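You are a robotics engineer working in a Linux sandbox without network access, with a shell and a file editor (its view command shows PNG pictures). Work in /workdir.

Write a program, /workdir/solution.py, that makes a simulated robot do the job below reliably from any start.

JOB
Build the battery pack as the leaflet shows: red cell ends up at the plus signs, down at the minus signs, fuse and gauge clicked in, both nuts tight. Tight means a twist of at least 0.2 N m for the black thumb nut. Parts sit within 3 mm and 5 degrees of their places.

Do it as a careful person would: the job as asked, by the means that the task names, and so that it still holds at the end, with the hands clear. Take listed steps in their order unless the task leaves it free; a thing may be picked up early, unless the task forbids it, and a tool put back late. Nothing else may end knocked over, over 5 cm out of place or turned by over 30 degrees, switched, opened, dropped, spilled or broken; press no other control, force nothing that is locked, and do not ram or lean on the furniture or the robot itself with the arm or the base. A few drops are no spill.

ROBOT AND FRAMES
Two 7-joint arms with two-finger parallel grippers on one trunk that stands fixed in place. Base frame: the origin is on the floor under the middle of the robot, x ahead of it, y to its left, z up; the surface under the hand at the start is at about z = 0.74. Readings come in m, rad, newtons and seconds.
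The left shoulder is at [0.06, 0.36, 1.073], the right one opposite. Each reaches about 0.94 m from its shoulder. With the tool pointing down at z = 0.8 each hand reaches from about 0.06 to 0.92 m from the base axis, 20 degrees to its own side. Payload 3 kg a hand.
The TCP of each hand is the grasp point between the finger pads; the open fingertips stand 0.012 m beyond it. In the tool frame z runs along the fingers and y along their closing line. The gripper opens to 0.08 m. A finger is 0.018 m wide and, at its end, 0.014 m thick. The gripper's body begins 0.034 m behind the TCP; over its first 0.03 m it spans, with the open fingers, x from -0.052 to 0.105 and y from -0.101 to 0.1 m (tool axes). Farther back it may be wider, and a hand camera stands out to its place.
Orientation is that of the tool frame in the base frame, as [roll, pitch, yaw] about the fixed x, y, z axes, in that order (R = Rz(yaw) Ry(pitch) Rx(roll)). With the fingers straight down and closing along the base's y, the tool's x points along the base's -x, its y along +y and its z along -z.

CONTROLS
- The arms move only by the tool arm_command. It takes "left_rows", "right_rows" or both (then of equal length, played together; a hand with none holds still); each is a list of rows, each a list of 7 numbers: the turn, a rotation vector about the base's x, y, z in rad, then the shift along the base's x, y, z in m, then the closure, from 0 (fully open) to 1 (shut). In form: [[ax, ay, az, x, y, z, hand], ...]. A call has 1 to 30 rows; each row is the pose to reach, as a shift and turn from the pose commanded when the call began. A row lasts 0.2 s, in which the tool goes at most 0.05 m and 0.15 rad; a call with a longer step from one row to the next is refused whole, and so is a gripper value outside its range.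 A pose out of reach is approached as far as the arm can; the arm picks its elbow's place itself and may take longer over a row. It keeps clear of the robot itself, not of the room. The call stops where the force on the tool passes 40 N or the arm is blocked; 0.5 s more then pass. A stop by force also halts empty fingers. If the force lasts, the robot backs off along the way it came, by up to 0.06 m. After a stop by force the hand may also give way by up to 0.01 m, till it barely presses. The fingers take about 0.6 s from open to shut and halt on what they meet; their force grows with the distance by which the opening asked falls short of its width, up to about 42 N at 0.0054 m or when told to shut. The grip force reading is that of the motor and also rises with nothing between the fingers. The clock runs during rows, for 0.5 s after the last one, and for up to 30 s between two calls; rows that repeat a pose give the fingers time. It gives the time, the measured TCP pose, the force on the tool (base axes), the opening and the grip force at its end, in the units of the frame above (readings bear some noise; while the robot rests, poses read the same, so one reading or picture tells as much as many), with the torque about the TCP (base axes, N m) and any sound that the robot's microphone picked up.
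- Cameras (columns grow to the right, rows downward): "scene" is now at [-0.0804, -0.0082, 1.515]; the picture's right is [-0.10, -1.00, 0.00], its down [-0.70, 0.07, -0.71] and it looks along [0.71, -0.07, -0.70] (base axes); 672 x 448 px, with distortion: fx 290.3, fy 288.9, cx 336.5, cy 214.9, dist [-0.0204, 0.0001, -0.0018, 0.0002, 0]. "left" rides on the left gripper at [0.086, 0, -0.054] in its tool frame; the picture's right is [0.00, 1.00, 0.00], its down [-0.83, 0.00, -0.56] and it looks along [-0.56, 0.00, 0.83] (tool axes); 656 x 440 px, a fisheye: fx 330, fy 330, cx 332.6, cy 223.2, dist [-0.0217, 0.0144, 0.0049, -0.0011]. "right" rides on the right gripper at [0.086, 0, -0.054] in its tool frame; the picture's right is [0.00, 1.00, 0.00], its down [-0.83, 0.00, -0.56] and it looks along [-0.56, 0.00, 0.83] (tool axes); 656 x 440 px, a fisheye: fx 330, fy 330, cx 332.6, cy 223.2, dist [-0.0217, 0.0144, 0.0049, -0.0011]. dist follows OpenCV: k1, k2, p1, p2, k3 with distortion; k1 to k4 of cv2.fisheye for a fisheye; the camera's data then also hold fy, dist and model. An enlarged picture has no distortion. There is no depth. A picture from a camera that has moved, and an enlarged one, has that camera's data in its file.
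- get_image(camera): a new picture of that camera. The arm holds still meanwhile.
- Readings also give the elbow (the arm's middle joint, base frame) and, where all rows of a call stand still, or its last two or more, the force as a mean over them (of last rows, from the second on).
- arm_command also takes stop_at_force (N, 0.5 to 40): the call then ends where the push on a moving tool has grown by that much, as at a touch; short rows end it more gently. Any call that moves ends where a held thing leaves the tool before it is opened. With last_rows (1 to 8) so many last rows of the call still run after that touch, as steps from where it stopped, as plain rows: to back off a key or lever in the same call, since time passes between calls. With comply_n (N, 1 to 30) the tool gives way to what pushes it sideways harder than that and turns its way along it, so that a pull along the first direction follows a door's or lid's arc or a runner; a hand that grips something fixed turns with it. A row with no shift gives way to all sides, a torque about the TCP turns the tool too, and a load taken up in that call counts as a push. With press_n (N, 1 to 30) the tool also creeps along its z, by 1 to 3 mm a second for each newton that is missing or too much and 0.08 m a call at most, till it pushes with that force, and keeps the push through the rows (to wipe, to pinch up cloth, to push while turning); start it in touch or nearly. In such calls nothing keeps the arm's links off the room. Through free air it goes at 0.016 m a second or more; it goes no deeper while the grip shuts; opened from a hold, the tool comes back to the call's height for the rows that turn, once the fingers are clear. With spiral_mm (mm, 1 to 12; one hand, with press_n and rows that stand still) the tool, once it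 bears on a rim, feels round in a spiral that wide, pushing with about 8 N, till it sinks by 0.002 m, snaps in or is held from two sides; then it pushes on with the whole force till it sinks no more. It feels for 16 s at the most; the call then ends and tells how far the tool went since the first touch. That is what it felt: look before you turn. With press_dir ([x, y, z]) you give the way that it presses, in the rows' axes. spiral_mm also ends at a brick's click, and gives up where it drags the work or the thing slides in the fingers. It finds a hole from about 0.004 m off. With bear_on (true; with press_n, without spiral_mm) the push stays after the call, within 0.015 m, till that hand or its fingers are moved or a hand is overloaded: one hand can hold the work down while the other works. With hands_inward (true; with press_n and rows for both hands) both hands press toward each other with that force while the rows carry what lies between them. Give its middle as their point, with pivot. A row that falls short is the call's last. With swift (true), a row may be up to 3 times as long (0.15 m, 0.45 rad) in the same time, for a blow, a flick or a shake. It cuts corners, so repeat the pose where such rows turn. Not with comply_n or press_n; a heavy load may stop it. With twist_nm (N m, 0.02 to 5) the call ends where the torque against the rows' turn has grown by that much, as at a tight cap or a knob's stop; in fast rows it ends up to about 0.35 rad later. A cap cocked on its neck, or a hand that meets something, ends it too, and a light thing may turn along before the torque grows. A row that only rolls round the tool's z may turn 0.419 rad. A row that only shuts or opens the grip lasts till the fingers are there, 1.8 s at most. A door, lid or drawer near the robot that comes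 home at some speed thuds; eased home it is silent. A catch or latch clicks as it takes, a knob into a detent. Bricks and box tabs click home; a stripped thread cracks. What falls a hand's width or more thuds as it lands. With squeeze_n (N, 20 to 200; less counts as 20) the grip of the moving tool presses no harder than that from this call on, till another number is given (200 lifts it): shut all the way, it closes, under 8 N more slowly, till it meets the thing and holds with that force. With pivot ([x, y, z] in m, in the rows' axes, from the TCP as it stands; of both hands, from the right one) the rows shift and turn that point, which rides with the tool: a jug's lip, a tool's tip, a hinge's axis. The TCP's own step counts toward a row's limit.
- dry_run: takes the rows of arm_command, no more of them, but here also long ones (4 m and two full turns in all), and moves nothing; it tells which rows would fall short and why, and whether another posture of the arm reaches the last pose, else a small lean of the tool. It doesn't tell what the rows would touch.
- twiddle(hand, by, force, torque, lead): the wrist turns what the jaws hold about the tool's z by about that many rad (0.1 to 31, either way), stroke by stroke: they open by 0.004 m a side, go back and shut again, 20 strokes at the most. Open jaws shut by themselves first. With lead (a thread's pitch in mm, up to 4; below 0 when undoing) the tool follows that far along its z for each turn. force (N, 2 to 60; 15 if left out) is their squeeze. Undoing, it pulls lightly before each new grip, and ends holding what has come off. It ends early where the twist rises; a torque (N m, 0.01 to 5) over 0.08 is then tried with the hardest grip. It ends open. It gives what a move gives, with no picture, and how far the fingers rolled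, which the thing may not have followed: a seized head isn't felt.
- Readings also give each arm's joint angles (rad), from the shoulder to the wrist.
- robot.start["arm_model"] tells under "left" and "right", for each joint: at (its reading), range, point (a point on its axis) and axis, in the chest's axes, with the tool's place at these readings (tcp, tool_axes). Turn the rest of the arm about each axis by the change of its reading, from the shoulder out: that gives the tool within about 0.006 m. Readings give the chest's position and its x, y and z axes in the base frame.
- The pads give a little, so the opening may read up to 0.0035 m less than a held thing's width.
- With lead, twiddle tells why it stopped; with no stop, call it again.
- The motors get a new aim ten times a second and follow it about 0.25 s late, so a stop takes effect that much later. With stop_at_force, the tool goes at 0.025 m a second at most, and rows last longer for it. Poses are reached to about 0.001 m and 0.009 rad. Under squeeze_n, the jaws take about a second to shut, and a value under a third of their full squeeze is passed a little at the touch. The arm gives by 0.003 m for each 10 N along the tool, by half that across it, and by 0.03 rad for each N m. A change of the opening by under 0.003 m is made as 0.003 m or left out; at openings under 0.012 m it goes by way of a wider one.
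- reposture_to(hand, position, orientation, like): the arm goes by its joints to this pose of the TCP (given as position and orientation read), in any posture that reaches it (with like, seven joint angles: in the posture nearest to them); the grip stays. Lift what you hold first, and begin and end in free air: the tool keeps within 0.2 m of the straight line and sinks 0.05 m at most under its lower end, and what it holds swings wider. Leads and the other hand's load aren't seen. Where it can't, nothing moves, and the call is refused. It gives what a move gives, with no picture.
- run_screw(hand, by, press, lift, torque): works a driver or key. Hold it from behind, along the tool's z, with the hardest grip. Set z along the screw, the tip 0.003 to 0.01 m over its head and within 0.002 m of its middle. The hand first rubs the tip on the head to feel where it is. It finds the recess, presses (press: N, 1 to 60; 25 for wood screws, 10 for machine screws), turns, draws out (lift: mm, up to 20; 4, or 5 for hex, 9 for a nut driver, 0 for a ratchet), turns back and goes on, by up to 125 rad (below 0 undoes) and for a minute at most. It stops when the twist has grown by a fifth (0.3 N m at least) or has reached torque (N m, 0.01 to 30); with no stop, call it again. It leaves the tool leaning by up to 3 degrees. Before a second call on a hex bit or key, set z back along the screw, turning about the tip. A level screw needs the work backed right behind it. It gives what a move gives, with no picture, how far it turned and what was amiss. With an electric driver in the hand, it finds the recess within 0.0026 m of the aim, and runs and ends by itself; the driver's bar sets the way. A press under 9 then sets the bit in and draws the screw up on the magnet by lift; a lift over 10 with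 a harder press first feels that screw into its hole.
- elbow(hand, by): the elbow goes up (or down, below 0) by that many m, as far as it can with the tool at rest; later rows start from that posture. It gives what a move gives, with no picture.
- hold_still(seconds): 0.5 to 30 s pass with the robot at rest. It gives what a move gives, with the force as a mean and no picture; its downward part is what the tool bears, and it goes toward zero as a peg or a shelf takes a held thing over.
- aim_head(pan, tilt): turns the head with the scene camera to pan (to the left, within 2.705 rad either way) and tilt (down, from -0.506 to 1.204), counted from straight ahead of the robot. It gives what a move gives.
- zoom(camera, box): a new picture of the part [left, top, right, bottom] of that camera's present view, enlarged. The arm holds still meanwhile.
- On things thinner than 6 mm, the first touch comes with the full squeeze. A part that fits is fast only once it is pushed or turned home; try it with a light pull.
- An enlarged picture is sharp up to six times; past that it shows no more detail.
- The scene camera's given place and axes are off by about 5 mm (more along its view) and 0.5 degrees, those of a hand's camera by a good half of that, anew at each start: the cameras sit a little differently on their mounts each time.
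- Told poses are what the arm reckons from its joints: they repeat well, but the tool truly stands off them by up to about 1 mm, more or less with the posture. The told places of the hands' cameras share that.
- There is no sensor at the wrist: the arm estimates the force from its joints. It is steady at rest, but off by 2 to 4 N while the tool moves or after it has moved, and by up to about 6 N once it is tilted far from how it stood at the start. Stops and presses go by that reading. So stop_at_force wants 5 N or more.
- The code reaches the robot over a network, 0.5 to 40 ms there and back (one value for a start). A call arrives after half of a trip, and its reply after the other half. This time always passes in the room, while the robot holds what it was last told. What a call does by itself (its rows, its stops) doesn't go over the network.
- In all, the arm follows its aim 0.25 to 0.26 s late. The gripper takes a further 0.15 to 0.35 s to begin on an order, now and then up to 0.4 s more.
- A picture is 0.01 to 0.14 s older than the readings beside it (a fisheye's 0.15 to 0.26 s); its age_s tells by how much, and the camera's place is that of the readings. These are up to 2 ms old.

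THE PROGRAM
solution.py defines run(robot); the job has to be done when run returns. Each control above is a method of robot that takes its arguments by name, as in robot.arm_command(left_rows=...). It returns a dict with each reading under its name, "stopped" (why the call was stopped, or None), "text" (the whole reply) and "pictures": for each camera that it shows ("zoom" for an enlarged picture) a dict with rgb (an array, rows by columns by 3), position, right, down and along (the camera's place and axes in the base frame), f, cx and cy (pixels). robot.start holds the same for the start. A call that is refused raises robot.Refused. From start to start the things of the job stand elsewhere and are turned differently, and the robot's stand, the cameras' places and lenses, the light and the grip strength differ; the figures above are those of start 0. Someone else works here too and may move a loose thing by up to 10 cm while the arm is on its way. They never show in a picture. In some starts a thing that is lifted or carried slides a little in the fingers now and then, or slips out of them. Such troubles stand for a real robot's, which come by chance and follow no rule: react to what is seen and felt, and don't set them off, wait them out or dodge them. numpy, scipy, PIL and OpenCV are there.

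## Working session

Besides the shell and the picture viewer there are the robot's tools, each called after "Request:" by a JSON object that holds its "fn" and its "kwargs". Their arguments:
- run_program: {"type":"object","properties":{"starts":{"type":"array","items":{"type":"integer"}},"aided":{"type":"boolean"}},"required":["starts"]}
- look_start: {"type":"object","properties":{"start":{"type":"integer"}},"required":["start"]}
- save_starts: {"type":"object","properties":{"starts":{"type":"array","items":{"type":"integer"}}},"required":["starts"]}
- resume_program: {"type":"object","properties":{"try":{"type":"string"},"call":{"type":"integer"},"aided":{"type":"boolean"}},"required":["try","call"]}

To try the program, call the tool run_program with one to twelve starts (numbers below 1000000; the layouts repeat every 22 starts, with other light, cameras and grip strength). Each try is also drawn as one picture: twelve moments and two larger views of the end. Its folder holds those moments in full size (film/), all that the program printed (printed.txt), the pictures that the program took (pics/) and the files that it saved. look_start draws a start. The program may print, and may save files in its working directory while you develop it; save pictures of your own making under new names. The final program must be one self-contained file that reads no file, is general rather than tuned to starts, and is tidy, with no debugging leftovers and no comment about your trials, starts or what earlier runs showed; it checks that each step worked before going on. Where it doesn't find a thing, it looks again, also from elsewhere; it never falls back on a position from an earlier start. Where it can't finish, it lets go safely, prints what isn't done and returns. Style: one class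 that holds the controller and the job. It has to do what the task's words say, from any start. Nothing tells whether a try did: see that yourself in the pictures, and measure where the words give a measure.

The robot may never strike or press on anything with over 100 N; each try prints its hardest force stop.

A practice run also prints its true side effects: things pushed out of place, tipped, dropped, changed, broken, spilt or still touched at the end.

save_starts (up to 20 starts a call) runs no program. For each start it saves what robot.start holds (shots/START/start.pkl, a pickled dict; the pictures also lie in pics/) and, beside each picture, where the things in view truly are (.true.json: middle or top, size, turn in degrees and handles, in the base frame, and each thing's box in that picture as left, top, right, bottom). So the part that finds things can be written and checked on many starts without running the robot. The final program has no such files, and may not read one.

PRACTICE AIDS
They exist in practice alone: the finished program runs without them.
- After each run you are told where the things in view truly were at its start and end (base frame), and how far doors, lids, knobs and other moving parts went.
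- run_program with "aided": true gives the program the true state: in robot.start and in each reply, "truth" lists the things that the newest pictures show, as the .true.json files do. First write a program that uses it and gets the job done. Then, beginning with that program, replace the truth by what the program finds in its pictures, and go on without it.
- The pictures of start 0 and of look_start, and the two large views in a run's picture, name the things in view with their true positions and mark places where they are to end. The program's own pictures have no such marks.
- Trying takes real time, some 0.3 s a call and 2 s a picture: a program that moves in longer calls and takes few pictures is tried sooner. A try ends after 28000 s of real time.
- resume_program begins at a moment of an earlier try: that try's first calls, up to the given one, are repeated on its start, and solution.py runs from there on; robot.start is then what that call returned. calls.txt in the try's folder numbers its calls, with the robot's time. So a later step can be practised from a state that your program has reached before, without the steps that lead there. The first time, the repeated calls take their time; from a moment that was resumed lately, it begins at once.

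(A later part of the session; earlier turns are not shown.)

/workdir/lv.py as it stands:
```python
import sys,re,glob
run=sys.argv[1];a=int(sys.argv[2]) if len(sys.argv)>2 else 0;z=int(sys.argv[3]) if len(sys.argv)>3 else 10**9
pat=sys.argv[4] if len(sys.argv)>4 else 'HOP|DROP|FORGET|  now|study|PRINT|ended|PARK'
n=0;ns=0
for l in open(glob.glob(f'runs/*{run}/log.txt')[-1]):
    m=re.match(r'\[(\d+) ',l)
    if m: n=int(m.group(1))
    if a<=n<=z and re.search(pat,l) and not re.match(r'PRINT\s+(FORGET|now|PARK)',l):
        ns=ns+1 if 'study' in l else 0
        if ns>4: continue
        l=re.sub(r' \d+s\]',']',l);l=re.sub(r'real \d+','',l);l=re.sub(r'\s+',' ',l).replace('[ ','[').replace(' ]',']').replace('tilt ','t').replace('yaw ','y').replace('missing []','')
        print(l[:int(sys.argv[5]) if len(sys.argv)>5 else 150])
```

```bash
cd /workdir && python lv.py 054_start38 370 500 . 200 | head -90
```

```text
[380] reply: None {'heard': 'snap'} 
[380] fed 9.2:-0(-0.1,0.1|2,-3) 8.2:-2(0.2,0.2|1,-3) 7.5:-2(0.2,0.2|1,-3) 6.7:1(0.0,-0.6|1,-2) 6.4:3(-0.1,0.2|1,-2) 6.2:4(-0.1,-0.0|1,-3) 5.6:4(-0.3,-0.2|2,-4) 5.8:4(-0.3,0.4|1,-5) 5.4:5(-0.4,0.2|1,-5
[380] feed -> True 
[381] jaws 13.00 -> 13.40 
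[384] locate v 384 0.90 [-34.7 -9.4 90.8] t0.8 y-0.0 off 1.04 
[384] ended [-34.7 -9.4 90.8] t0.8 y-0.0 built 
[384] STATE 384 
[384] HOP gauge right stage rough cost 20.89 lean 15 45 from [45. 162.9 31.9] t39.7 y-3.7 
[386] elbow right 0.77 [0.5 1.1 -0.3 1. 0.2 0.8 0.3] tool moved 0.75 
[388] fit gauge v 388 0.27 moved [-2.9 -2.6 0.] [-0. 0. -0.2] 
[388] fit gauge v 388 0.48 moved [-3.7 -1.9 -0.1] [0.4 -3.5 0.4] 
[390] lower short 0.14 xy [0.2 0.2] F [-1.2 0.9 1.6] 
[391] lower short -0.26 xy [0.5 0.2] F [-2.7 -1.3 0.6] 
[392] jaws 0.00 -> 0.00 
[393] jaws 36.16 -> 36.10 
[394] ended [46.9 159.2 31.8] t43.2 y-3.3 
[394] STATE 394 
[394] HOP gauge right stage rough cost 20.77 lean 30 54 from [46.9 159.2 31.8] t43.2 y-3.3 
[397] fit gauge v 397 0.14 moved [-0.6 -0.9 0.] [-0. 0. 0.1] 
[397] fit gauge v 397 0.15 moved [-0.3 -2.8 0.8] [0.7 2.4 -0.] 
[397] FORGET gauge [46.9 159.2 31.8] t43.2 y-3.3 
[406] fit gauge v 404 406 0.12 moved [-0.2 2.3 -0.5] [1.4 5.1 3.] 
[406] fit gauge v 404 406 0.11 moved [0.7 2.2 -1.4] [0.8 1.6 5.9] 
[406] fit gauge v 404 406 0.11 moved [-2.8 -1.1 0.3] [-0.7 1.7 -7.3] 
[406] fit gauge v 404 406 0.14 moved [-3.3 0.1 -1.5] [0.7 3. -4.3] 
[406] fit gauge v 404 406 0.10 moved [-1.7 1.2 0.4] [-2.4 1.4 1.8] 
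[406] fit gauge v 404 406 0.08 moved [0.1 -0.2 -0.5] [-4.6 -0.5 2.4] 
[406] fit gauge v 404 406 0.08 moved [-0. 1.6 -0.3] [0.4 -2. 7.] 
[406] fit gauge v 404 406 0.10 moved [2.7 -1.3 -2.8] [1.6 -1.2 3.1] 
[406] fit gauge v 404 406 0.11 moved [0.7 2.2 -1.4] [0.8 1.6 5.9] 
[406] fit gauge v 404 406 0.11 moved [-2.8 -1.1 0.3] [-0.7 1.7 -7.3] 
[406] fit gauge v 404 406 0.12 moved [-0.7 -1.9 1.1] [0.3 -1.1 -0.9] 
[406] fit gauge v 404 406 0.05 moved [2.7 -0.2 -0.4] [0.5 2.5 1.1] 
[406] fit gauge v 404 406 0.09 moved [-0.4 -0.5 -0.3] [3. -1.6 3.8] 
[406] fit gauge v 404 406 0.10 moved [-0.7 -1.9 0.9] [0.5 -0.1 4.9] 
[406] fit gauge v 404 406 0.04 moved [-0.7 -3.7 1.7] [0.4 0.6 5.6] 
[406] fit gauge v 404 406 0.04 moved [0.3 0.7 -0.2] [-2.3 0.2 3.9] 
[406] fit gauge v 404 406 0.05 moved [-1.6 2. 1.1] [-2.4 -0.8 0.7] 
[406] fit gauge v 404 406 0.04 moved [1.2 -0.7 0.] [0.1 -1.6 1.6] 
[406] fit gauge v 404 406 0.04 moved [0.8 -1. -0.1] [0. -1.1 1.4] 
[406] fit gauge v 404 406 0.05 moved [-3.1 3.3 3.6] [-1.8 -3.1 -0.] 
[406] fit gauge v 404 406 0.07 moved [-2. 1.4 0.3] [-2.2 -1.2 -4.] 
[406] fit gauge v 404 406 0.04 moved [-2.8 -2.6 -0.4] [-0.6 2.4 0.4] 
[406] fit gauge v 404 406 0.03 moved [-2.1 -2.4 -0.6] [1.7 0.2 -3.7] 
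[406] fit gauge v 404 406 0.08 moved [-2.4 1.5 0.2] [-2.2 1.1 -3.6] 
[406] fit gauge v 404 406 0.10 moved [-0.4 -0.6 1.] [-0.3 1.6 1.3] 
[406] fit gauge v 404 406 0.08 moved [0.3 0.3 -0.4] [-0.5 0.9 0.2] 
[406] fit gauge v 404 406 0.08 moved [1.1 0.7 -0.7] [0.2 3.7 3.1] 
[406] fit gauge v 404 406 0.06 moved [-0.8 -0.8 1.7] [-0.3 -1.2 -0.6] 
[406] fit gauge v 404 406 0.05 moved [0.4 -0.1 -0.6] [-0.8 -1.2 1.] 
[406] fit gauge v 404 406 0.05 moved [-0.2 -0.4 0.1] [-4. 1.4 -1.4] 
[406] fit gauge v 404 406 0.05 moved [0.3 0.9 -0.6] [3.2 1.9 3.1] 
[406] fit gauge v 404 406 0.05 moved [0.5 0.2 -0.6] [-1.3 -0.5 -1.1] 
[406] study gauge [79.9 -0.4 14.4] t4.1 y48.3 0.02 
[408] elbow right 0.81 [0.6 1. -0.3 1. 0.2 1.2 1.1] tool moved 0.69 
[414] elbow right 0.62 [0.5 0.9 -0.3 1.5 -0.3 0.3 0.9] tool moved 0.41 
[416] study gauge [141.6 221. -1.5] t90.0 y47.7 0.00 
[418] elbow right 1.12 [-0.2 1.1 0.4 1.1 -0.1 0.7 -0.7] tool moved 0.58 
[422] study gauge [161.4 238.8 -1.5] t90.0 y176.2 0.00 
[426] fit gauge v 424 426 0.06 moved [0.2 0.3 -2.6] [5.9 1.3 1.3] 
[426] fit gauge v 424 426 0.15 moved [1.6 -2. 2.] [2. -10.6 0.5] 
[426] fit gauge v 424 426 0.21 moved [3.2 -2.6 1.5] [-9.5 -14.9 12.6] 
[426] fit gauge v 424 426 0.21 moved [3.4 -2.8 0.9] [-8.7 -14.8 12.3] 
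[426] fit gauge v 424 426 0.39 moved [-3.1 -3.4 -1.6] [0.8 -7.3 -4.9] 
[426] fit gauge v 424 426 0.08 moved [1.4 -2.4 -0.1] [1.9 4.2 3.8] 
[426] fit gauge v 424 426 0.21 moved [3.5 -2.8 -0.1] [-5.9 -15.8 11.] 
[426] fit gauge v 424 426 0.22 moved [3.5 -2.8 -0.1] [-5.8 -15.8 11.] 
[426] fit gauge v 424 426 0.09 moved [-1.7 -1.5 -2.] [-0.4 0.3 -2.2] 
[426] fit gauge v 424 426 0.06 moved [0.5 0.8 -0.6] [0.8 -0.2 0.6] 
[426] fit gauge v 424 426 0.06 moved [0.6 0.2 -0.7] [-1.8 -0.5 -1.2] 
[426] fit gauge v 424 426 0.05 moved [0.1 -0.2 1.1] [-0.8 -7. -1.7] 
[426] fit gauge v 424 426 0.05 moved [0.4 -0.2 0.8] [-2.5 -7.9 -2.8] 
[426] fit gauge v 424 426 0.05 moved [-0.3 0.7 0.2] [0.9 -2.6 0.5] 
[426] fit gauge v 424 426 0.06 moved [-1.1 -0.4 1.1] [2.8 -5.6 1.7] 
[426] fit gauge v 424 426 0.03 moved [0.5 1. -0.1] [2.8 0.5 2.2] 
[426] fit gauge v 424 426 0.03 moved [0.5 1. -0.1] [2.8 0.3 2.1] 
[426] study gauge [30.6 181.7 41.1] t4.1 y-89.9 0.06 
[432] study gauge [48.9 169.3 26.2] t34.7 y-5.3 0.39 
[436] fit gauge v 434 436 0.09 moved [4.1 1.2 -4.5] [-0. 1.8 -2.8] 
[436] fit gauge v 434 436 0.29 moved [-2.8 -3.5 -1.] [-3.9 2.3 8.9] 
[436] fit gauge v 434 436 0.15 moved [-2.6 1. -1.3] [-4.2 9.8 4.8] 
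[436] fit gauge v 434 436 0.23 moved [-2.6 0.9 1.6] [-2.9 1.2 10.2] 
[436] fit gauge v 434 436 0.19 moved [-3. -0.7 -0.1] [-3.3 1.7 9.1] 
[436] fit gauge v 434 436 0.14 moved [1.5 2. -0.] [-2.3 -2.6 11.8] 
[436] fit gauge v 434 436 0.05 moved [0.9 -2. -3.4] [0.1 2.2 -0.9] 
[436] fit gauge v 434 436 0.08 moved [0.7 -1.3 -3.5] [3.2 4. 1.2] 
[436] fit gauge v 434 436 0.14 moved [-1.3 2. -0.4] [-4. -1. 11.3] 
[436] fit gauge v 434 436 0.09 moved [0. 0. -0.1] [-0.3 0.1 -0.4] 
[436] fit gauge v 434 436 0.09 moved [0.1 0. -0.1] [-0.4 0.2 -0.4] 
[436] fit gauge v 434 436 0.06 moved [1. 0.3 -0.4] [-1.7 -1.6 -2.3] 
```

```bash
cd /workdir && python lv.py 054_start38 0 800 "HOP|ended|FORGET|now|STOP|reply: (the f|it was|stop)|PRINT|force" 170 | head -120
```

```text
[121] HOP cell left goal cost 0.00 lean 0 0 from [-169.2 -167. 32.5] t0.0 y89.9 
[135] ended [12.1 12.2 38.5] t0.2 y89.3 built 
[135] HOP cell left goal cost 0.00 lean 0 0 from [-280.7 -62.8 32.5] t0.0 y89.9 
[148] ended [12.2 -12.1 38.4] t0.1 y74.9 built 
[148] HOP cell right goal cost 0.00 lean 0 0 from [-216.1 -86.9 32.5] t0.0 y89.9 
[162] ended [-35.6 -12.2 38.4] t0.3 y60.0 built 
[162] HOP cell left goal cost 0.03 lean 7 7 from [-383. -144.7 32.5] t0.0 y89.9 
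[178] ended [-36.5 12.2 38.6] t0.1 y30.0 built 
[178] HOP cell right goal cost 0.00 lean 0 0 from [-227. -124.8 32.] t0.0 y89.9 
[192] ended [-12.2 -12.7 38.3] t0.2 y76.0 built 
[192] HOP cell left goal cost 0.00 lean 0 0 from [-281.1 -125. 32.5] t0.0 y0.0 
[206] ended [-11.9 12.3 38.3] t0.1 y-14.8 built 
[206] HOP cell left goal cost 0.00 lean 0 0 from [-173. -62.6 32.] t0.0 y89.9 
[219] ended [36. 12.1 38.4] t0.1 y89.9 built 
[219] HOP cell left goal cost 0.00 lean 0 0 from [-334.9 -62.4 32.] t0.0 y89.9 
[232] ended [36. -11.9 38.3] t0.4 y120.0 built 
[232] HOP frame left goal cost 0.03 lean 7 7 from [-208.3 47.7 0.] t0.0 y-144.5 
[247] ended [0.1 0.1 59.9] t0.1 y179.7 built 
[247] HOP link right goal cost 0.00 lean 0 0 from [76.4 -95.5 -0.] t0.0 y135.8 
[261] ended [-23.3 0.9 71.3] t0.1 y179.5 built 
[261] HOP link left goal cost 0.00 lean 0 0 from [-94.8 -122.8 -0.] t0.0 y127.4 
[277] ended [24.5 0. 71.1] t0.1 y89.7 built 
[277] HOP board left goal cost 0.04 lean 16 7 from [254.4 -144.4 6.4] t14.5 y1.4 
[290] ended [-0. -0.3 80.8] t0.1 y-0.4 built 
[290] HOP fuse right stage rough cost 15.02 lean 22 22 from [174.7 -7.7 2.6] t90.0 y-106.7 
[296] lower STOP short 2.40 xy [0.2 0.6] F [-1.6 -0.6 1.6] 
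[304] lower STOP short 3.10 xy [0.2 0.6] F [-3. 0.3 1.] 
[307] ended [-202.2 10.4 2.6] t90.0 y-122.5 
[307] HOP fuse left nest cost 6.85 lean 50 34 from [-202.2 10.4 2.6] t90.0 y-122.5 
[315] lower STOP short 2.12 xy [0.8 0.2] F [-1. 2.8 -0.4] 
[344] ended [165. -36. 8.6] t0.3 y0.1 
[344] HOP fuse right goal cost 0.00 lean 0 0 from [165. -36. 8.6] t0.3 y0.1 
[384] ended [-34.7 -9.4 90.8] t0.8 y-0.0 built 
[384] HOP gauge right stage rough cost 20.89 lean 15 45 from [45. 162.9 31.9] t39.7 y-3.7 
[394] ended [46.9 159.2 31.8] t43.2 y-3.3 
[394] HOP gauge right stage rough cost 20.77 lean 30 54 from [46.9 159.2 31.8] t43.2 y-3.3 
[397] FORGET gauge [46.9 159.2 31.8] t43.2 y-3.3 
[487] now gauge [393.2 -124.6 3.3] t75.0 y-142.8  
[487] ended [46.9 159.2 31.8] t43.2 y-3.3 
[487] HOP gauge right nest cost 5.50 lean 40 40 from [393.2 -124.6 3.3] t75.0 y-142.8 
[502] ended [-227.5 -126.2 22.6] t0.7 y-28.5 
[502] HOP gauge right goal cost 0.00 lean 1 0 from [-227.5 -126.2 22.6] t0.7 y-28.5 
[541] ended [33.9 -10.2 91.7] t0.3 y-0.2 built 
[541] HOP hood right goal cost 0.00 lean 0 0 from [288.6 87. -0.] t0.0 y-72.8 
[556] ended [0.1 0.5 77.8] t0.1 y0.5 built 
[556] HOP nut right goal cost 0.00 lean 0 0 from [270.1 -72.7 -0.] t0.0 y87.5 
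[566] lower STOP short 2.32 xy [-0.7 0.4] F [-3.9 -1. 1.4] 
[678] ended [-63.1 0.3 109.5] t0.5 y122.0 built 
[678] HOP nut right goal cost 0.01 lean 0 0 from [418. 65.4 -7.9] t0.0 y103.2 
[688] lower STOP short 2.54 xy [-0.3 0.4] F [-2.9 0.1 1.] 
[796] ended [62.5 1. 109.5] t0.7 y90.4 built 
PRINT The pack is built. 
PRINT sim 1590 calls 797 room (0.04, 392) offset [0.8 0.5 -0.1] 
```

```bash
cd /workdir && cat src/a_head.py src/b_shapes.py
```

```text
"""Builds the battery pack of the leaflet with two arms, guided by shape models of its parts."""

from itertools import accumulate, product

import cv2
import numpy as np
from scipy import ndimage
from scipy.optimize import least_squares
from scipy.spatial import ConvexHull, cKDTree
from scipy.spatial.transform import Rotation

MM = 1e-3
DEG = np.pi / 180
X, Y, Z = np.eye(3)
DOWN = np.diag([-1.0, 1.0, -1.0])

# An edge is sought where one of these mixes of log(R, G, B) falls from its inside to its outside.
ANY, DARK, LIGHT, GREEN, YELLOW, WARM, BLUE, TEAL, RED = range(9)
MIXES = np.array([[0, 0, 0], [-.33, -.33, -.33], [.33, .33, .33], [-.6, 1, -.4], [.5, .5, -1],
                  [1, 0, -1], [-1, 0, 1], [-1, 1, 0], [1, -1, 0]], np.float32)


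def turn(vector):
    return Rotation.from_rotvec(vector).as_matrix()


def turn_of(matrix):
    return Rotation.from_matrix(matrix[..., :3, :3]).as_rotvec()


def pose(position=(0, 0, 0), axes=np.eye(3)):
    """One frame, or many if several positions or axes are given."""
    result = np.zeros(np.broadcast_shapes(np.shape(position)[:-1], np.shape(axes)[:-2]) + (4, 4))
    result[..., :3, :3], result[..., :3, 3], result[..., 3, 3] = axes, position, 1
    return result


def spun(degrees):
    """Frames turned about z."""
    return pose(axes=turn(np.multiply.outer(np.multiply(degrees, DEG), Z)))


def inverse(frame):
    return pose(-frame[:3, :3].T @ frame[:3, 3], frame[:3, :3].T)


def carry(frame, points):
    if frame.ndim == 2:
        return points @ frame[:3, :3].T + frame[:3, 3]
    return points @ frame[:, :3, :3].transpose(0, 2, 1) + frame[:, None, :3, 3]


def shifted(frame, shift):
    return pose(frame[..., :3, 3] + shift, frame[..., :3, :3])


def nudged(frame, change, about=None):
    """The frame shifted by change[:3] and turned by change[3:], at its own origin or in the frame about."""
    about = pose(frame[:3, 3]) if about is None else about
    return about @ pose(change[:3], turn(change[3:])) @ inverse(about) @ frame


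def spreads(values):
    """Shifts in mm and turns in degrees, three of each by turns, in m and rad."""
    return np.multiply(values, np.resize(np.repeat([MM, DEG], 3), len(values)))


def unit(vectors):
    return vectors / (np.linalg.norm(vectors, axis=-1, keepdims=True) + 1e-12)


def oblong(length, width, z, at=(0, 0), radius=0.0):
    """A level rectangle with round corners, counterclockwise, in mm."""
    points = []
    for quarter, corner in enumerate([(1, 1), (-1, 1), (-1, -1), (1, -1)]):
        middle = np.add(at, np.multiply(corner, (length / 2 - radius, width / 2 - radius)))
        for angle in (quarter + np.linspace(0, 1, 4 if radius else 1)) * np.pi / 2:
            points.append([*(middle + radius * np.array([np.cos(angle), np.sin(angle)])), z])
    return np.array(points)


def circle(diameter, z, at=(0, 0), sides=32):
    angle = np.arange(sides) * 2 * np.pi / sides
    return np.stack([at[0] + diameter / 2 * np.cos(angle), at[1] + diameter / 2 * np.sin(angle),
                     np.full(sides, z)], 1)


def block(length, width, low, high, at=(0, 0), radius=0.0, bevel=0.0):
    inner = (length - 2 * bevel, width - 2 * bevel)
    rings = [oblong(*inner, z, at, radius) for z in (low, high)]
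    if bevel:
        rings += [oblong(*size, z, at) for z in (low + bevel, high - bevel)
                  for size in ((length, inner[1]), (inner[0], width))]
    return np.vstack(rings)


def rod(diameter, low, high, at=(0, 0), sides=32):
    return np.vstack([circle(diameter, z, at, sides) for z in (low, high)])


def upright(loop, y):
    """A level loop stood up on the wall at y, facing away from the origin."""
    stood = np.stack([loop[:, 0], np.full(len(loop), y), loop[:, 1]], 1)
    return stood if y < 0 else stood[::-1]


def girth(points):
    return np.median(np.ptp(points, axis=0)) * MM


def shape(solids, marks=(), bands=(), spacing=2.0):
    """A model from convex solids (corners, outline mix, crease mix), flat marks (loop, mix)
    and the edges of bands round its z axis (loop, the way out of the band, mix)."""
    planes, corners, lines = [], [], []
    for points, rim, crease in solids:
        hull = ConvexHull(points)
        planes.append(np.unique(hull.equations.round(6), axis=0) * [1, 1, 1, MM])
        corners.append(points[hull.vertices] * MM)
        for face, neighbours in enumerate(hull.neighbors):
            for skipped, other in enumerate(neighbours):
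                one, two = hull.equations[face, :3], hull.equations[other, :3]
                if other > face and one @ two < 0.9999 and rim is not None:
                    start, end = points[np.delete(hull.simplices[face], skipped)]
                    sharp = crease is not None and one @ two < 0.5
                    lines.append((start, end, one, two, one + two, rim, crease if sharp else -1, girth(points)))
    for loop, mix in marks:
        following = np.roll(loop, -1, axis=0)
        normal = unit(np.cross(loop, following).sum(0))
        lines += [(start, end, normal, normal, np.cross(end - start, normal), -1, mix, girth(loop))
                  for start, end in zip(loop, following)]
    for loop, out, mix in bands:
        for start, end in zip(loop, np.roll(loop, -1, axis=0)):
            normal = unit((start + end) * [1, 1, 0])
            lines.append((start, end, normal, normal, out, -1, mix, girth(loop)))
    samples = []
    for start, end, *rest in lines:
        length = np.linalg.norm(end - start)
        count = max(1, round(length / spacing))
        samples += [((start + (end - start) * (k + 0.5) / count) * MM, (end - start) / length, *rest,
                     length / count / spacing) for k in range(count)]
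    names = ("point", "tangent", "face1", "face2", "out", "rim", "crease", "girth", "weight")
    model = {name: np.array(column) for name, column in zip(names, zip(*samples))}
    return dict(model, planes=planes, corners=corners, extent=np.vstack(corners))


def fluted(model, count, depth):
    """The model with a groove of this depth in each of the sides of its first solid, whose outline is dark."""
    points, planes = model["point"], model["planes"][0]
    wave = abs(np.cos(count / 2 * np.arctan2(points[:, 1], points[:, 0]))) ** 3 * (model["rim"] == DARK)
    points -= depth * MM * wave[:, None] * unit(points * [1, 1, 0])
    planes[:, 3] += 1.1 * depth * MM * np.linalg.norm(planes[:, :2], axis=1)
    return model


def skin(solids, spacing):
    """Points spread over the surfaces of convex solids (corners in m), their corners among them."""
    points = [np.vstack(solids)]
    for corners in solids:
        for a, b, c in corners[ConvexHull(corners).simplices]:
            count = int(2 * max(np.linalg.norm(side) for side in (b - a, c - a, c - b)) / spacing) + 1
            one, two = (share.ravel() / count for share in np.indices((count + 1, count + 1)))
            points.append((a + one[:, None] * (b - a) + two[:, None] * (c - a))[one + two <= 1.001])
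    points = np.vstack(points)
    first = np.unique(np.floor(points / spacing), axis=0, return_index=True)[1]
    return points[np.union1d(first, np.arange(sum(map(len, solids))))]


def widened(heights, reach):
    return cv2.dilate(heights, cv2.getStructuringElement(cv2.MORPH_ELLIPSE, (2 * reach + 1,) * 2))


def attitude(swing, yaw):
    """Tool axes: straight down with that yaw, then leant by the level rotation vector swing."""
    return turn(swing) @ turn(np.multiply.outer(yaw, Z)) @ DOWN


def swing_and_yaw(tool):
    across = np.cross(-Z, tool[:3, 2])
    swing = unit(across) * np.arctan2(np.linalg.norm(across), -tool[2, 2])
    level = turn(-swing) @ tool[:3, :3] @ DOWN
    return swing, np.arctan2(level[1, 0], level[0, 0])


def wrapped(angle):
    return (angle + np.pi) % (2 * np.pi) - np.pi


# The kit, in mm. In each part's own frame x points right and y back as the leaflet shows it, z up.
POSTS = [(-62, 0), (62, 0)]
PEGS = [(-24, 0), (24, 0)]
PLUS_SLOTS = [(x, y) for x in (-36, 12) for y in (12, -12)]
MINUS_SLOTS = [(x, y) for x in (-12, 36) for y in (12, -12)]
FOAMS = [(x, y) for x in (-173, -227, -281, -335) for y in (-125, -63)]
FOAM_TOP = 22
FUSE_STAND = (165, -36.3, 9.4)
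FUSE_SOCKET, GAUGE_SOCKET, SOCKET_TOP = (-34, -10), (34, -11), 10.6
SOCKETS = dict(fuse=FUSE_SOCKET, gauge=GAUGE_SOCKET)
PINS = [(2.54 * k, 3) for k in range(-3, 4)] + [(-7.62, -3), (-5.08, -3)]
BLADES = [(-4.6, 0), (4.6, 0)]
MAT_TOP = 0.748
WALL = 0.65      # the hands stay within so many m to the right of the holder, as the table ends at a wall
FLIPPED, ON_BACK, ON_FRONT = (pose(axes=turn(X * angle * DEG)) for angle in (180, -90, 90))
FACES = np.array([pose(), FLIPPED, ON_BACK, ON_FRONT, ON_BACK @ spun(90), ON_BACK @ spun(-90)])
SEATS = dict(holder=0, cell=38.4, frame=59.5, link=71, board=80.6, fuse=91.2, gauge=91.2, hood=78.5, nut=110.5)
STEPS = [("holder", "holder", [(0, 0)], pose()),
         ("cells with the red end up", "cell", PLUS_SLOTS, pose()),
         ("cells with the red end down", "cell", MINUS_SLOTS, FLIPPED),
         ("frame", "frame", [(0, 0)], pose()), ("link plates", "link", PEGS, pose()),
         ("board", "board", [(0, 0)], pose()), ("fuse", "fuse", [FUSE_SOCKET], pose()),
         ("gauge", "gauge", [GAUGE_SOCKET], pose()), ("hood", "hood", [(0, 0)], pose()),
         ("thumb nuts", "nut", POSTS, pose())]
LOPSIDED = ("holder", "board", "hood")   # these look much the same, but are not, when turned end for end
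FASTENERS = ("fuse", "gauge", "nut")     # these are home only once they have clicked or are tight
THREAD = 6.2     # how far a nut runs down its post, at 1 mm a turn

STROKE = 90      # by how many degrees a nut is turned with one grip
ARC = np.linspace(0, STROKE, 13)
PLAY = 8 * MM    # by how much the jaws open wider than what they take
HOP = 3.0        # the cost of setting a part down on the way, against those of grips and postures
ROUGH = 2.5      # the cost of a grip in which the part may turn

# The hand, in mm in the tool's frame; a finger as it stands when shut.
CAMERA_AXES = np.array([[0, 1, 0], [-0.83, 0, -0.56], [-0.56, 0, 0.83]])
FINGER = [np.vstack([oblong(13, 14, 12, (0, 7)), block(18, 14, -6, 9.5, (0, 7))]),
          np.vstack([oblong(18, 6, -6, (0, 11)), block(21, 15.5, -37, -27, (0, 18.75))])]
PALM = [np.vstack([oblong(34, 180, -35), oblong(42, 204, -46), oblong(64, 204, -103)]),
        block(20, 30, -78, -44, (-42, 0)), block(24, 22, -21, 1) @ CAMERA_AXES + [86, 0, -54],
        np.vstack([oblong(9, 10, -61, (85, 0)), oblong(9, 10, -84, (28, 0))]),
        rod(100, -160, -103, sides=12), rod(150, -260, -170, sides=12)]
REACH = 0.7194   # from the shoulder to the wrist at full stretch
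# The wrist and the forearm as balls of this radius, at so many m along the wrist's hinge and along the forearm.
BALL, BALLS = 0.05, np.array([(0, 0), (0.04, 0), (0.08, 0), (0.08, -0.06), (0.08, -0.12), (0, -0.12)])


def make_models():
    holder = shape(
        [(block(150, 64, 0, 6, radius=4), None, None), (block(104, 56, 6, 38, radius=5), DARK, ANY),
         (block(16, 15.6, 6, 15.5, (66, -20), bevel=1), YELLOW, None)]
        + [(rod(10.9, 6, 59, at, 24), DARK, ANY) for at in POSTS]
        + [(np.vstack([rod(5.8, 59, 115, at, 24), circle(3, 117, at, 24)]), ANY, None) for at in POSTS],
        [(circle(19, 38, at), DARK) for at in PLUS_SLOTS + MINUS_SLOTS]
        + [(upright(oblong(17.2, 17.3, 0, (x, 23.8), 2), -28), mix)
           for slots, mix in ((PLUS_SLOTS, RED), (MINUS_SLOTS, LIGHT)) for x, _ in slots[::2]])
    mat = shape([(block(768, 329, -8, 0, (0, -25), 8), None, None)],
                [(oblong(762.7, 323.4, 0, (0, -25), 6), YELLOW), (oblong(757.8, 317.8, 0, (0, -25), 4), BLUE)],
                spacing=10)
    stand = shape([(block(27, 14, -9, 0, radius=0.8), WARM, None)], [(oblong(6.1, 1.7, 0, at), DARK) for at in BLADES],
                  spacing=1)
    rails = shape([(block(30, 16, 0, 9.4, (232, -36)), WARM, None)]
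                  + [(block(6.3, 40, 0, 8, (x, -120)), WARM, None) for x in (191, 281)])
    foam = shape([(block(27.8, 27.8, 0, FOAM_TOP, radius=3), WARM, LIGHT)], [(circle(19.5, FOAM_TOP), DARK)],
                 spacing=1.5)
    cell = shape([(np.vstack([rod(18.4, -31.8, 31.3), rod(17, -32.5, 32)]), TEAL, None)],
                 [(circle(15.2, 32), RED), (circle(7.4, 32.05, sides=16), BLUE), (circle(14, -32.5)[::-1], RED)],
                 [(circle(18.41, 26), Z, RED), (circle(18.41, 21), -Z, RED)])
    frame = shape(
        [(block(144, 54, 0, 10, radius=4.7), ANY, LIGHT)] + [(rod(14, 10, 21, at, 24), ANY, None) for at in POSTS]
        + [(np.vstack([block(7, 7, 10, 17.5, at), oblong(4, 4, 20.2, at)]), ANY, None) for at in PEGS],
        [(circle(19.6, 10, at), ANY) for at in PLUS_SLOTS + MINUS_SLOTS]
        + [(circle(7, 21, at, 16), DARK) for at in POSTS])
    link = shape([(block(43, 43, 0, 1.5, radius=6), WARM, None), (block(18, 18, 1.5, 9.5, radius=2), ANY, ANY)],
                 [(oblong(7.7, 7.7, 9.5), DARK)], spacing=1.5)
    board = shape(
        [(block(140, 50, 0, 1.6, radius=3), GREEN, None), (block(22, 30, 1.6, 14.6), ANY, None),
         (block(24, 11.1, 1.6, SOCKET_TOP, FUSE_SOCKET, 1), DARK, ANY),
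         (block(28, 13, 1.6, SOCKET_TOP, GAUGE_SOCKET, 1), DARK, ANY)],
        [(circle(14.1, 1.6, at), WARM) for at in POSTS] + [(circle(6.9, 1.6, at, 16), BLUE) for at in POSTS]
        + [(oblong(5.9, 1.4, SOCKET_TOP, np.add(FUSE_SOCKET, at)), DARK) for at in BLADES]
        + [(oblong(1.4, 1.4, SOCKET_TOP, np.add(GAUGE_SOCKET, at)), DARK) for at in PINS])
    fuse = shape([(block(18.3, 4.5, 0, 10.2, bevel=0.3), BLUE, None),
                  (block(19.3, 5.3, 9.6, 12.4, bevel=0.5), BLUE, None)]
                 + [(block(5.25, 0.7, -7, 0.3, at), ANY, None) for at in BLADES],
                 [(oblong(1.5, 1.6, 12.45, (x, 0)), WARM) for x in (7.2, -7.2)], spacing=0.8)
    case = np.vstack([oblong(28 - 2 * inset, 12.9 - 2 * inset, z, radius=0.3 if inset else 0.9)
                      for inset, z in ((1.2, 0), (0, 1.2), (0, 11.7), (1.2, 12.9))])
    gauge = shape([(case, DARK, None)] + [(block(0.8, 0.8, -6.9, 0.3, at), ANY, None) for at in PINS],
                  [(oblong(3.9, 8.2, 13.1, (5 * k - 10, 0)), mix)
                   for k, mix in enumerate((RED, WARM, GREEN, GREEN, GREEN))], spacing=1.2)
    hood = shape([(block(148, 58, 0, 32, radius=4), YELLOW, ANY)],
                 [(circle(6.8, 32, at, 16), DARK) for at in POSTS]
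                 + [(oblong(55.8, 29.8, 32, (-16, 0)), DARK), (oblong(29.6, 13.7, 32, (34, -11), 1.5), DARK)])
    lobes = circle(1, 0, sides=72) * np.resize(23.45 - 1.15 * np.cos(np.arange(6) * np.pi / 3), (72, 1)) + 17.1 * Z
    knob = carry(spun(15), np.vstack([rod(26.25, 6.5, 16.1, sides=12), circle(24.6, 17.1, sides=12)]))
    nut = fluted(shape([(knob, DARK, None), (rod(15, 0, 6.5), WARM, None)], [(lobes, ANY)], spacing=1.1), 12, 0.7)
    lean = turn(X * 62 * DEG).T
    leaflet = shape([(np.vstack([oblong(420, 297, 0, (0, 148.5)) @ lean, oblong(420, 170, -2, (0, 86))]), LIGHT, None)],
                    [(oblong(133, 52.5, 0.1, (127.5, 45.8), 3) @ lean, YELLOW),
                     (oblong(50, 26.5, 0.1, (113, 44.8)) @ lean, DARK)], spacing=6)
    socket = shape([(block(26, 12, -9, 0), DARK, ANY)], spacing=1.5)
    return dict(leaflet=leaflet, holder=holder, mat=mat, stand=stand, rails=rails, foam=foam, socket=socket, cell=cell,
                frame=frame, link=link, board=board, fuse=fuse, gauge=gauge, hood=hood, nut=nut)


def pinches(point, closing, width, leans, cost=0.0, up=Z, lifts=(0,), rolls=(0,), sides=(1, -1)):
    """Ways to hold a part, as (tool frame in the part's frame, width, cost).

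    The pads close along closing, centred over point, their lowest corners level with it or lifts higher."""
    result = []
    for lift, lean, roll, side in product(lifts, leans, rolls, sides):
        along = turn(side * closing * lean * DEG) @ -up
        axes = np.stack([np.cross(side * closing, along), side * closing, along], 1) @ turn(X * roll * DEG)
        pad = np.vstack([oblong(size, width + 4, z - 3) for size, z in ((13, 12), (18, 9.5))]) @ axes.T
        centre = point + up * (lift - (pad @ up).min()) - 3 * axes[:, 2]
        result.append((pose(centre * MM, axes), width * MM,
                       cost + 0.3 * lift + 0.4 * (lean / 30) ** 2 + (roll / 8) ** 2))
    return result


def snatches(corners, up, low, leans, rolls=(0,), angles=range(0, 180, 15)):
    """Rough ways to hold these corners from any side, good enough to move a part to a better place."""
    result = []
    for angle in angles:
        closing = turn(up * angle * DEG) @ X
        across = np.cross(up, closing)
        reach = corners @ closing
        ends = [(corners[abs(reach - end) < 1.5] @ across).mean() for end in (reach.min(), reach.max())]
        point = closing * (reach.min() + reach.max()) / 2 + across * np.mean(ends) + up * low
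        skew = min(abs(ends[0] - ends[1]) / np.ptp(reach), 1)
        result += pinches(point, closing, np.ptp(reach), leans, 3 * skew, up, rolls=rolls)
    return result


def make_kinds(models):
    """For each kind of part: how many there are, its symmetry, the ways it rests, its colours,
    the things that are of a like colour, and its grips."""
    leans = (0, 7, -7, 14, -14, 22, -22, 30, -30, 38, -38, 46, -46)
    steep = (0, 15, -15, 30, -30, 40, -40, 45, -45, 50, -50)
    level, dark = [pose()], (0, -0.5, -0.5)
    darks = ("holder", "board", "hood", "nut", "gauge", "leaflet")
    warms = ("link", "hood", "foam", "stand", "rails", "leaflet")
    return dict(
        holder=dict(
            count=1, turns=1, rests=level, colours=[(dark, 0.45, 0.3)], like=darks,
            firm=[grip for at in POSTS for grip in pinches((*at, 92), X, 5.8, leans[:7])],
            touch=[grip for closing in spun(np.arange(-40, 41, 10))[:, :3, 1]
                   for grip in pinches((0, 0, 42), closing, 0, leans[:7])]),
        hood=dict(
            count=1, turns=1, rests=level, colours=[((0.5, 0.5, -1), 0.8, 0.4)], like=("link", "leaflet"),
            firm=[grip for x in (0, 20, -20, 38, -38, 55, -55)
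                  for grip in pinches((x, 0, 18), Y, 58, leans, abs(x) / 50)],
            rough=[grip for roll in (6, 12, 17)
                   for grip in pinches((0, 0, 3 + roll / 4), Y, 58 + roll / 3, steep[:5], rolls=(roll, -roll))]),
        board=dict(
            count=1, turns=1, rests=level, colours=[((-0.6, 1, -0.4), 0.14, 0.25)], like=("cell",),
            firm=pinches((0, 0, 3.5), Y, 30, leans) + pinches((0, 6, 5), X, 22, leans, 2)
            + [grip for x in (30, -30, 50, -50) for grip in pinches((x, 0, -3), Y, 50, leans, 2 + abs(x) / 50)]),
        frame=dict(
            count=1, turns=2, rests=level, colours=[((1, 0, 0), 0.3, 0.35)], like=warms,
            firm=[grip for x in (0, 20, 40, 58) for grip in pinches((x, 0, 2.5), Y, 54, leans, x / 50)]
            + [grip for closing in (X, Y) for grip in pinches((24, 0, 11), closing, 7, leans, 3)]),
        cell=dict(
            count=8, turns=24, rests=[pose(), FLIPPED], stands=level + list(spun(np.arange(0, 360, 45)) @ ON_BACK),
            nests=[(32.5, pose()), (32.5, FLIPPED)],
            lifts=(22, 25, 29), colours=[((-1, 1, 0), 0.12, 0.1)], like=("cell", "board"),
            firm=[grip for up in (Z, -Z) for lean in leans
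                  for grip in pinches(up * (12.5 - abs(lean) / 12), Y, 18.4, [lean], up=up, sides=[1])],
            weak=[grip for z in (15, -15) for grip in pinches((-7, 0, z), Y, 18.4, (38, -38, 45, -45), up=X)],
            rough=[grip for z, skew in product(range(-28, 29, 2), range(-16, 17, 4))
                   for grip in pinches((-6, 0, z), turn(X * skew * DEG) @ Y, 18.4 + abs(skew) / 4,
                                       (0,) if skew else (0, 20, -20), (z / 22) ** 2 + abs(skew) / 8, X)]),
        link=dict(
            count=2, turns=4, rests=level, colours=[((1, 0, -1), 0.6, 0.35)], like=warms,
            firm=pinches((0, 0, 2.7), Y, 18, leans, lifts=(0, 2), sides=[1]),
            rough=snatches(models["link"]["corners"][1] / MM, Z, 2.5, range(-48, 49, 6), (0, 8, -8),
                           range(0, 90, 15))),
        fuse=dict(
            count=1, turns=2, rests=[ON_FRONT, ON_BACK], colours=[((-1, 0, 1), 0.25, 0.25)], like=("cell",),
            firm=pinches((0, 0, 2.5), Y, 5, leans[:9], sides=[1]),
            weak=pinches(9 * Z - 1.7 * Y, X, 18.6, np.outer((1, -1), (0, 15, 30, 34, 40, 46, 50, 53)).ravel(), up=Y),
            rough=snatches(np.vstack(models["fuse"]["corners"][:2]) / MM, Y, -1.7, leans[5:], angles=range(-45, 46, 15))),
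        nut=dict(
            count=2, turns=12, rests=level, colours=[(dark, 0.45, 0.5)], like=darks,
            firm=pinches((0, 0, 4), Y, 25.2, leans, sides=[1])),
        gauge=dict(
            count=1, turns=1, rests=[ON_FRONT], stands=[ON_FRONT, ON_BACK], nests=[(FOAM_TOP, pose())],
            colours=[(dark, 0.45, 0.45), ((0.7, 0.3, -1), 0.75, 0.03)], like=darks,
            firm=pinches((0, 0, 3), Y, 13, leans[:9]),
            weak=[grip for up in (Y, -Y) for grip in pinches(13 * Z - 5 * up, X, 28, steep, up=up, lifts=(0, 2, 4))],
            rough=[grip for up in (Y, -Y) for low in (-5, -1)
                   for grip in snatches(models["gauge"]["extent"] / MM, up, low, steep[:7])]))
```

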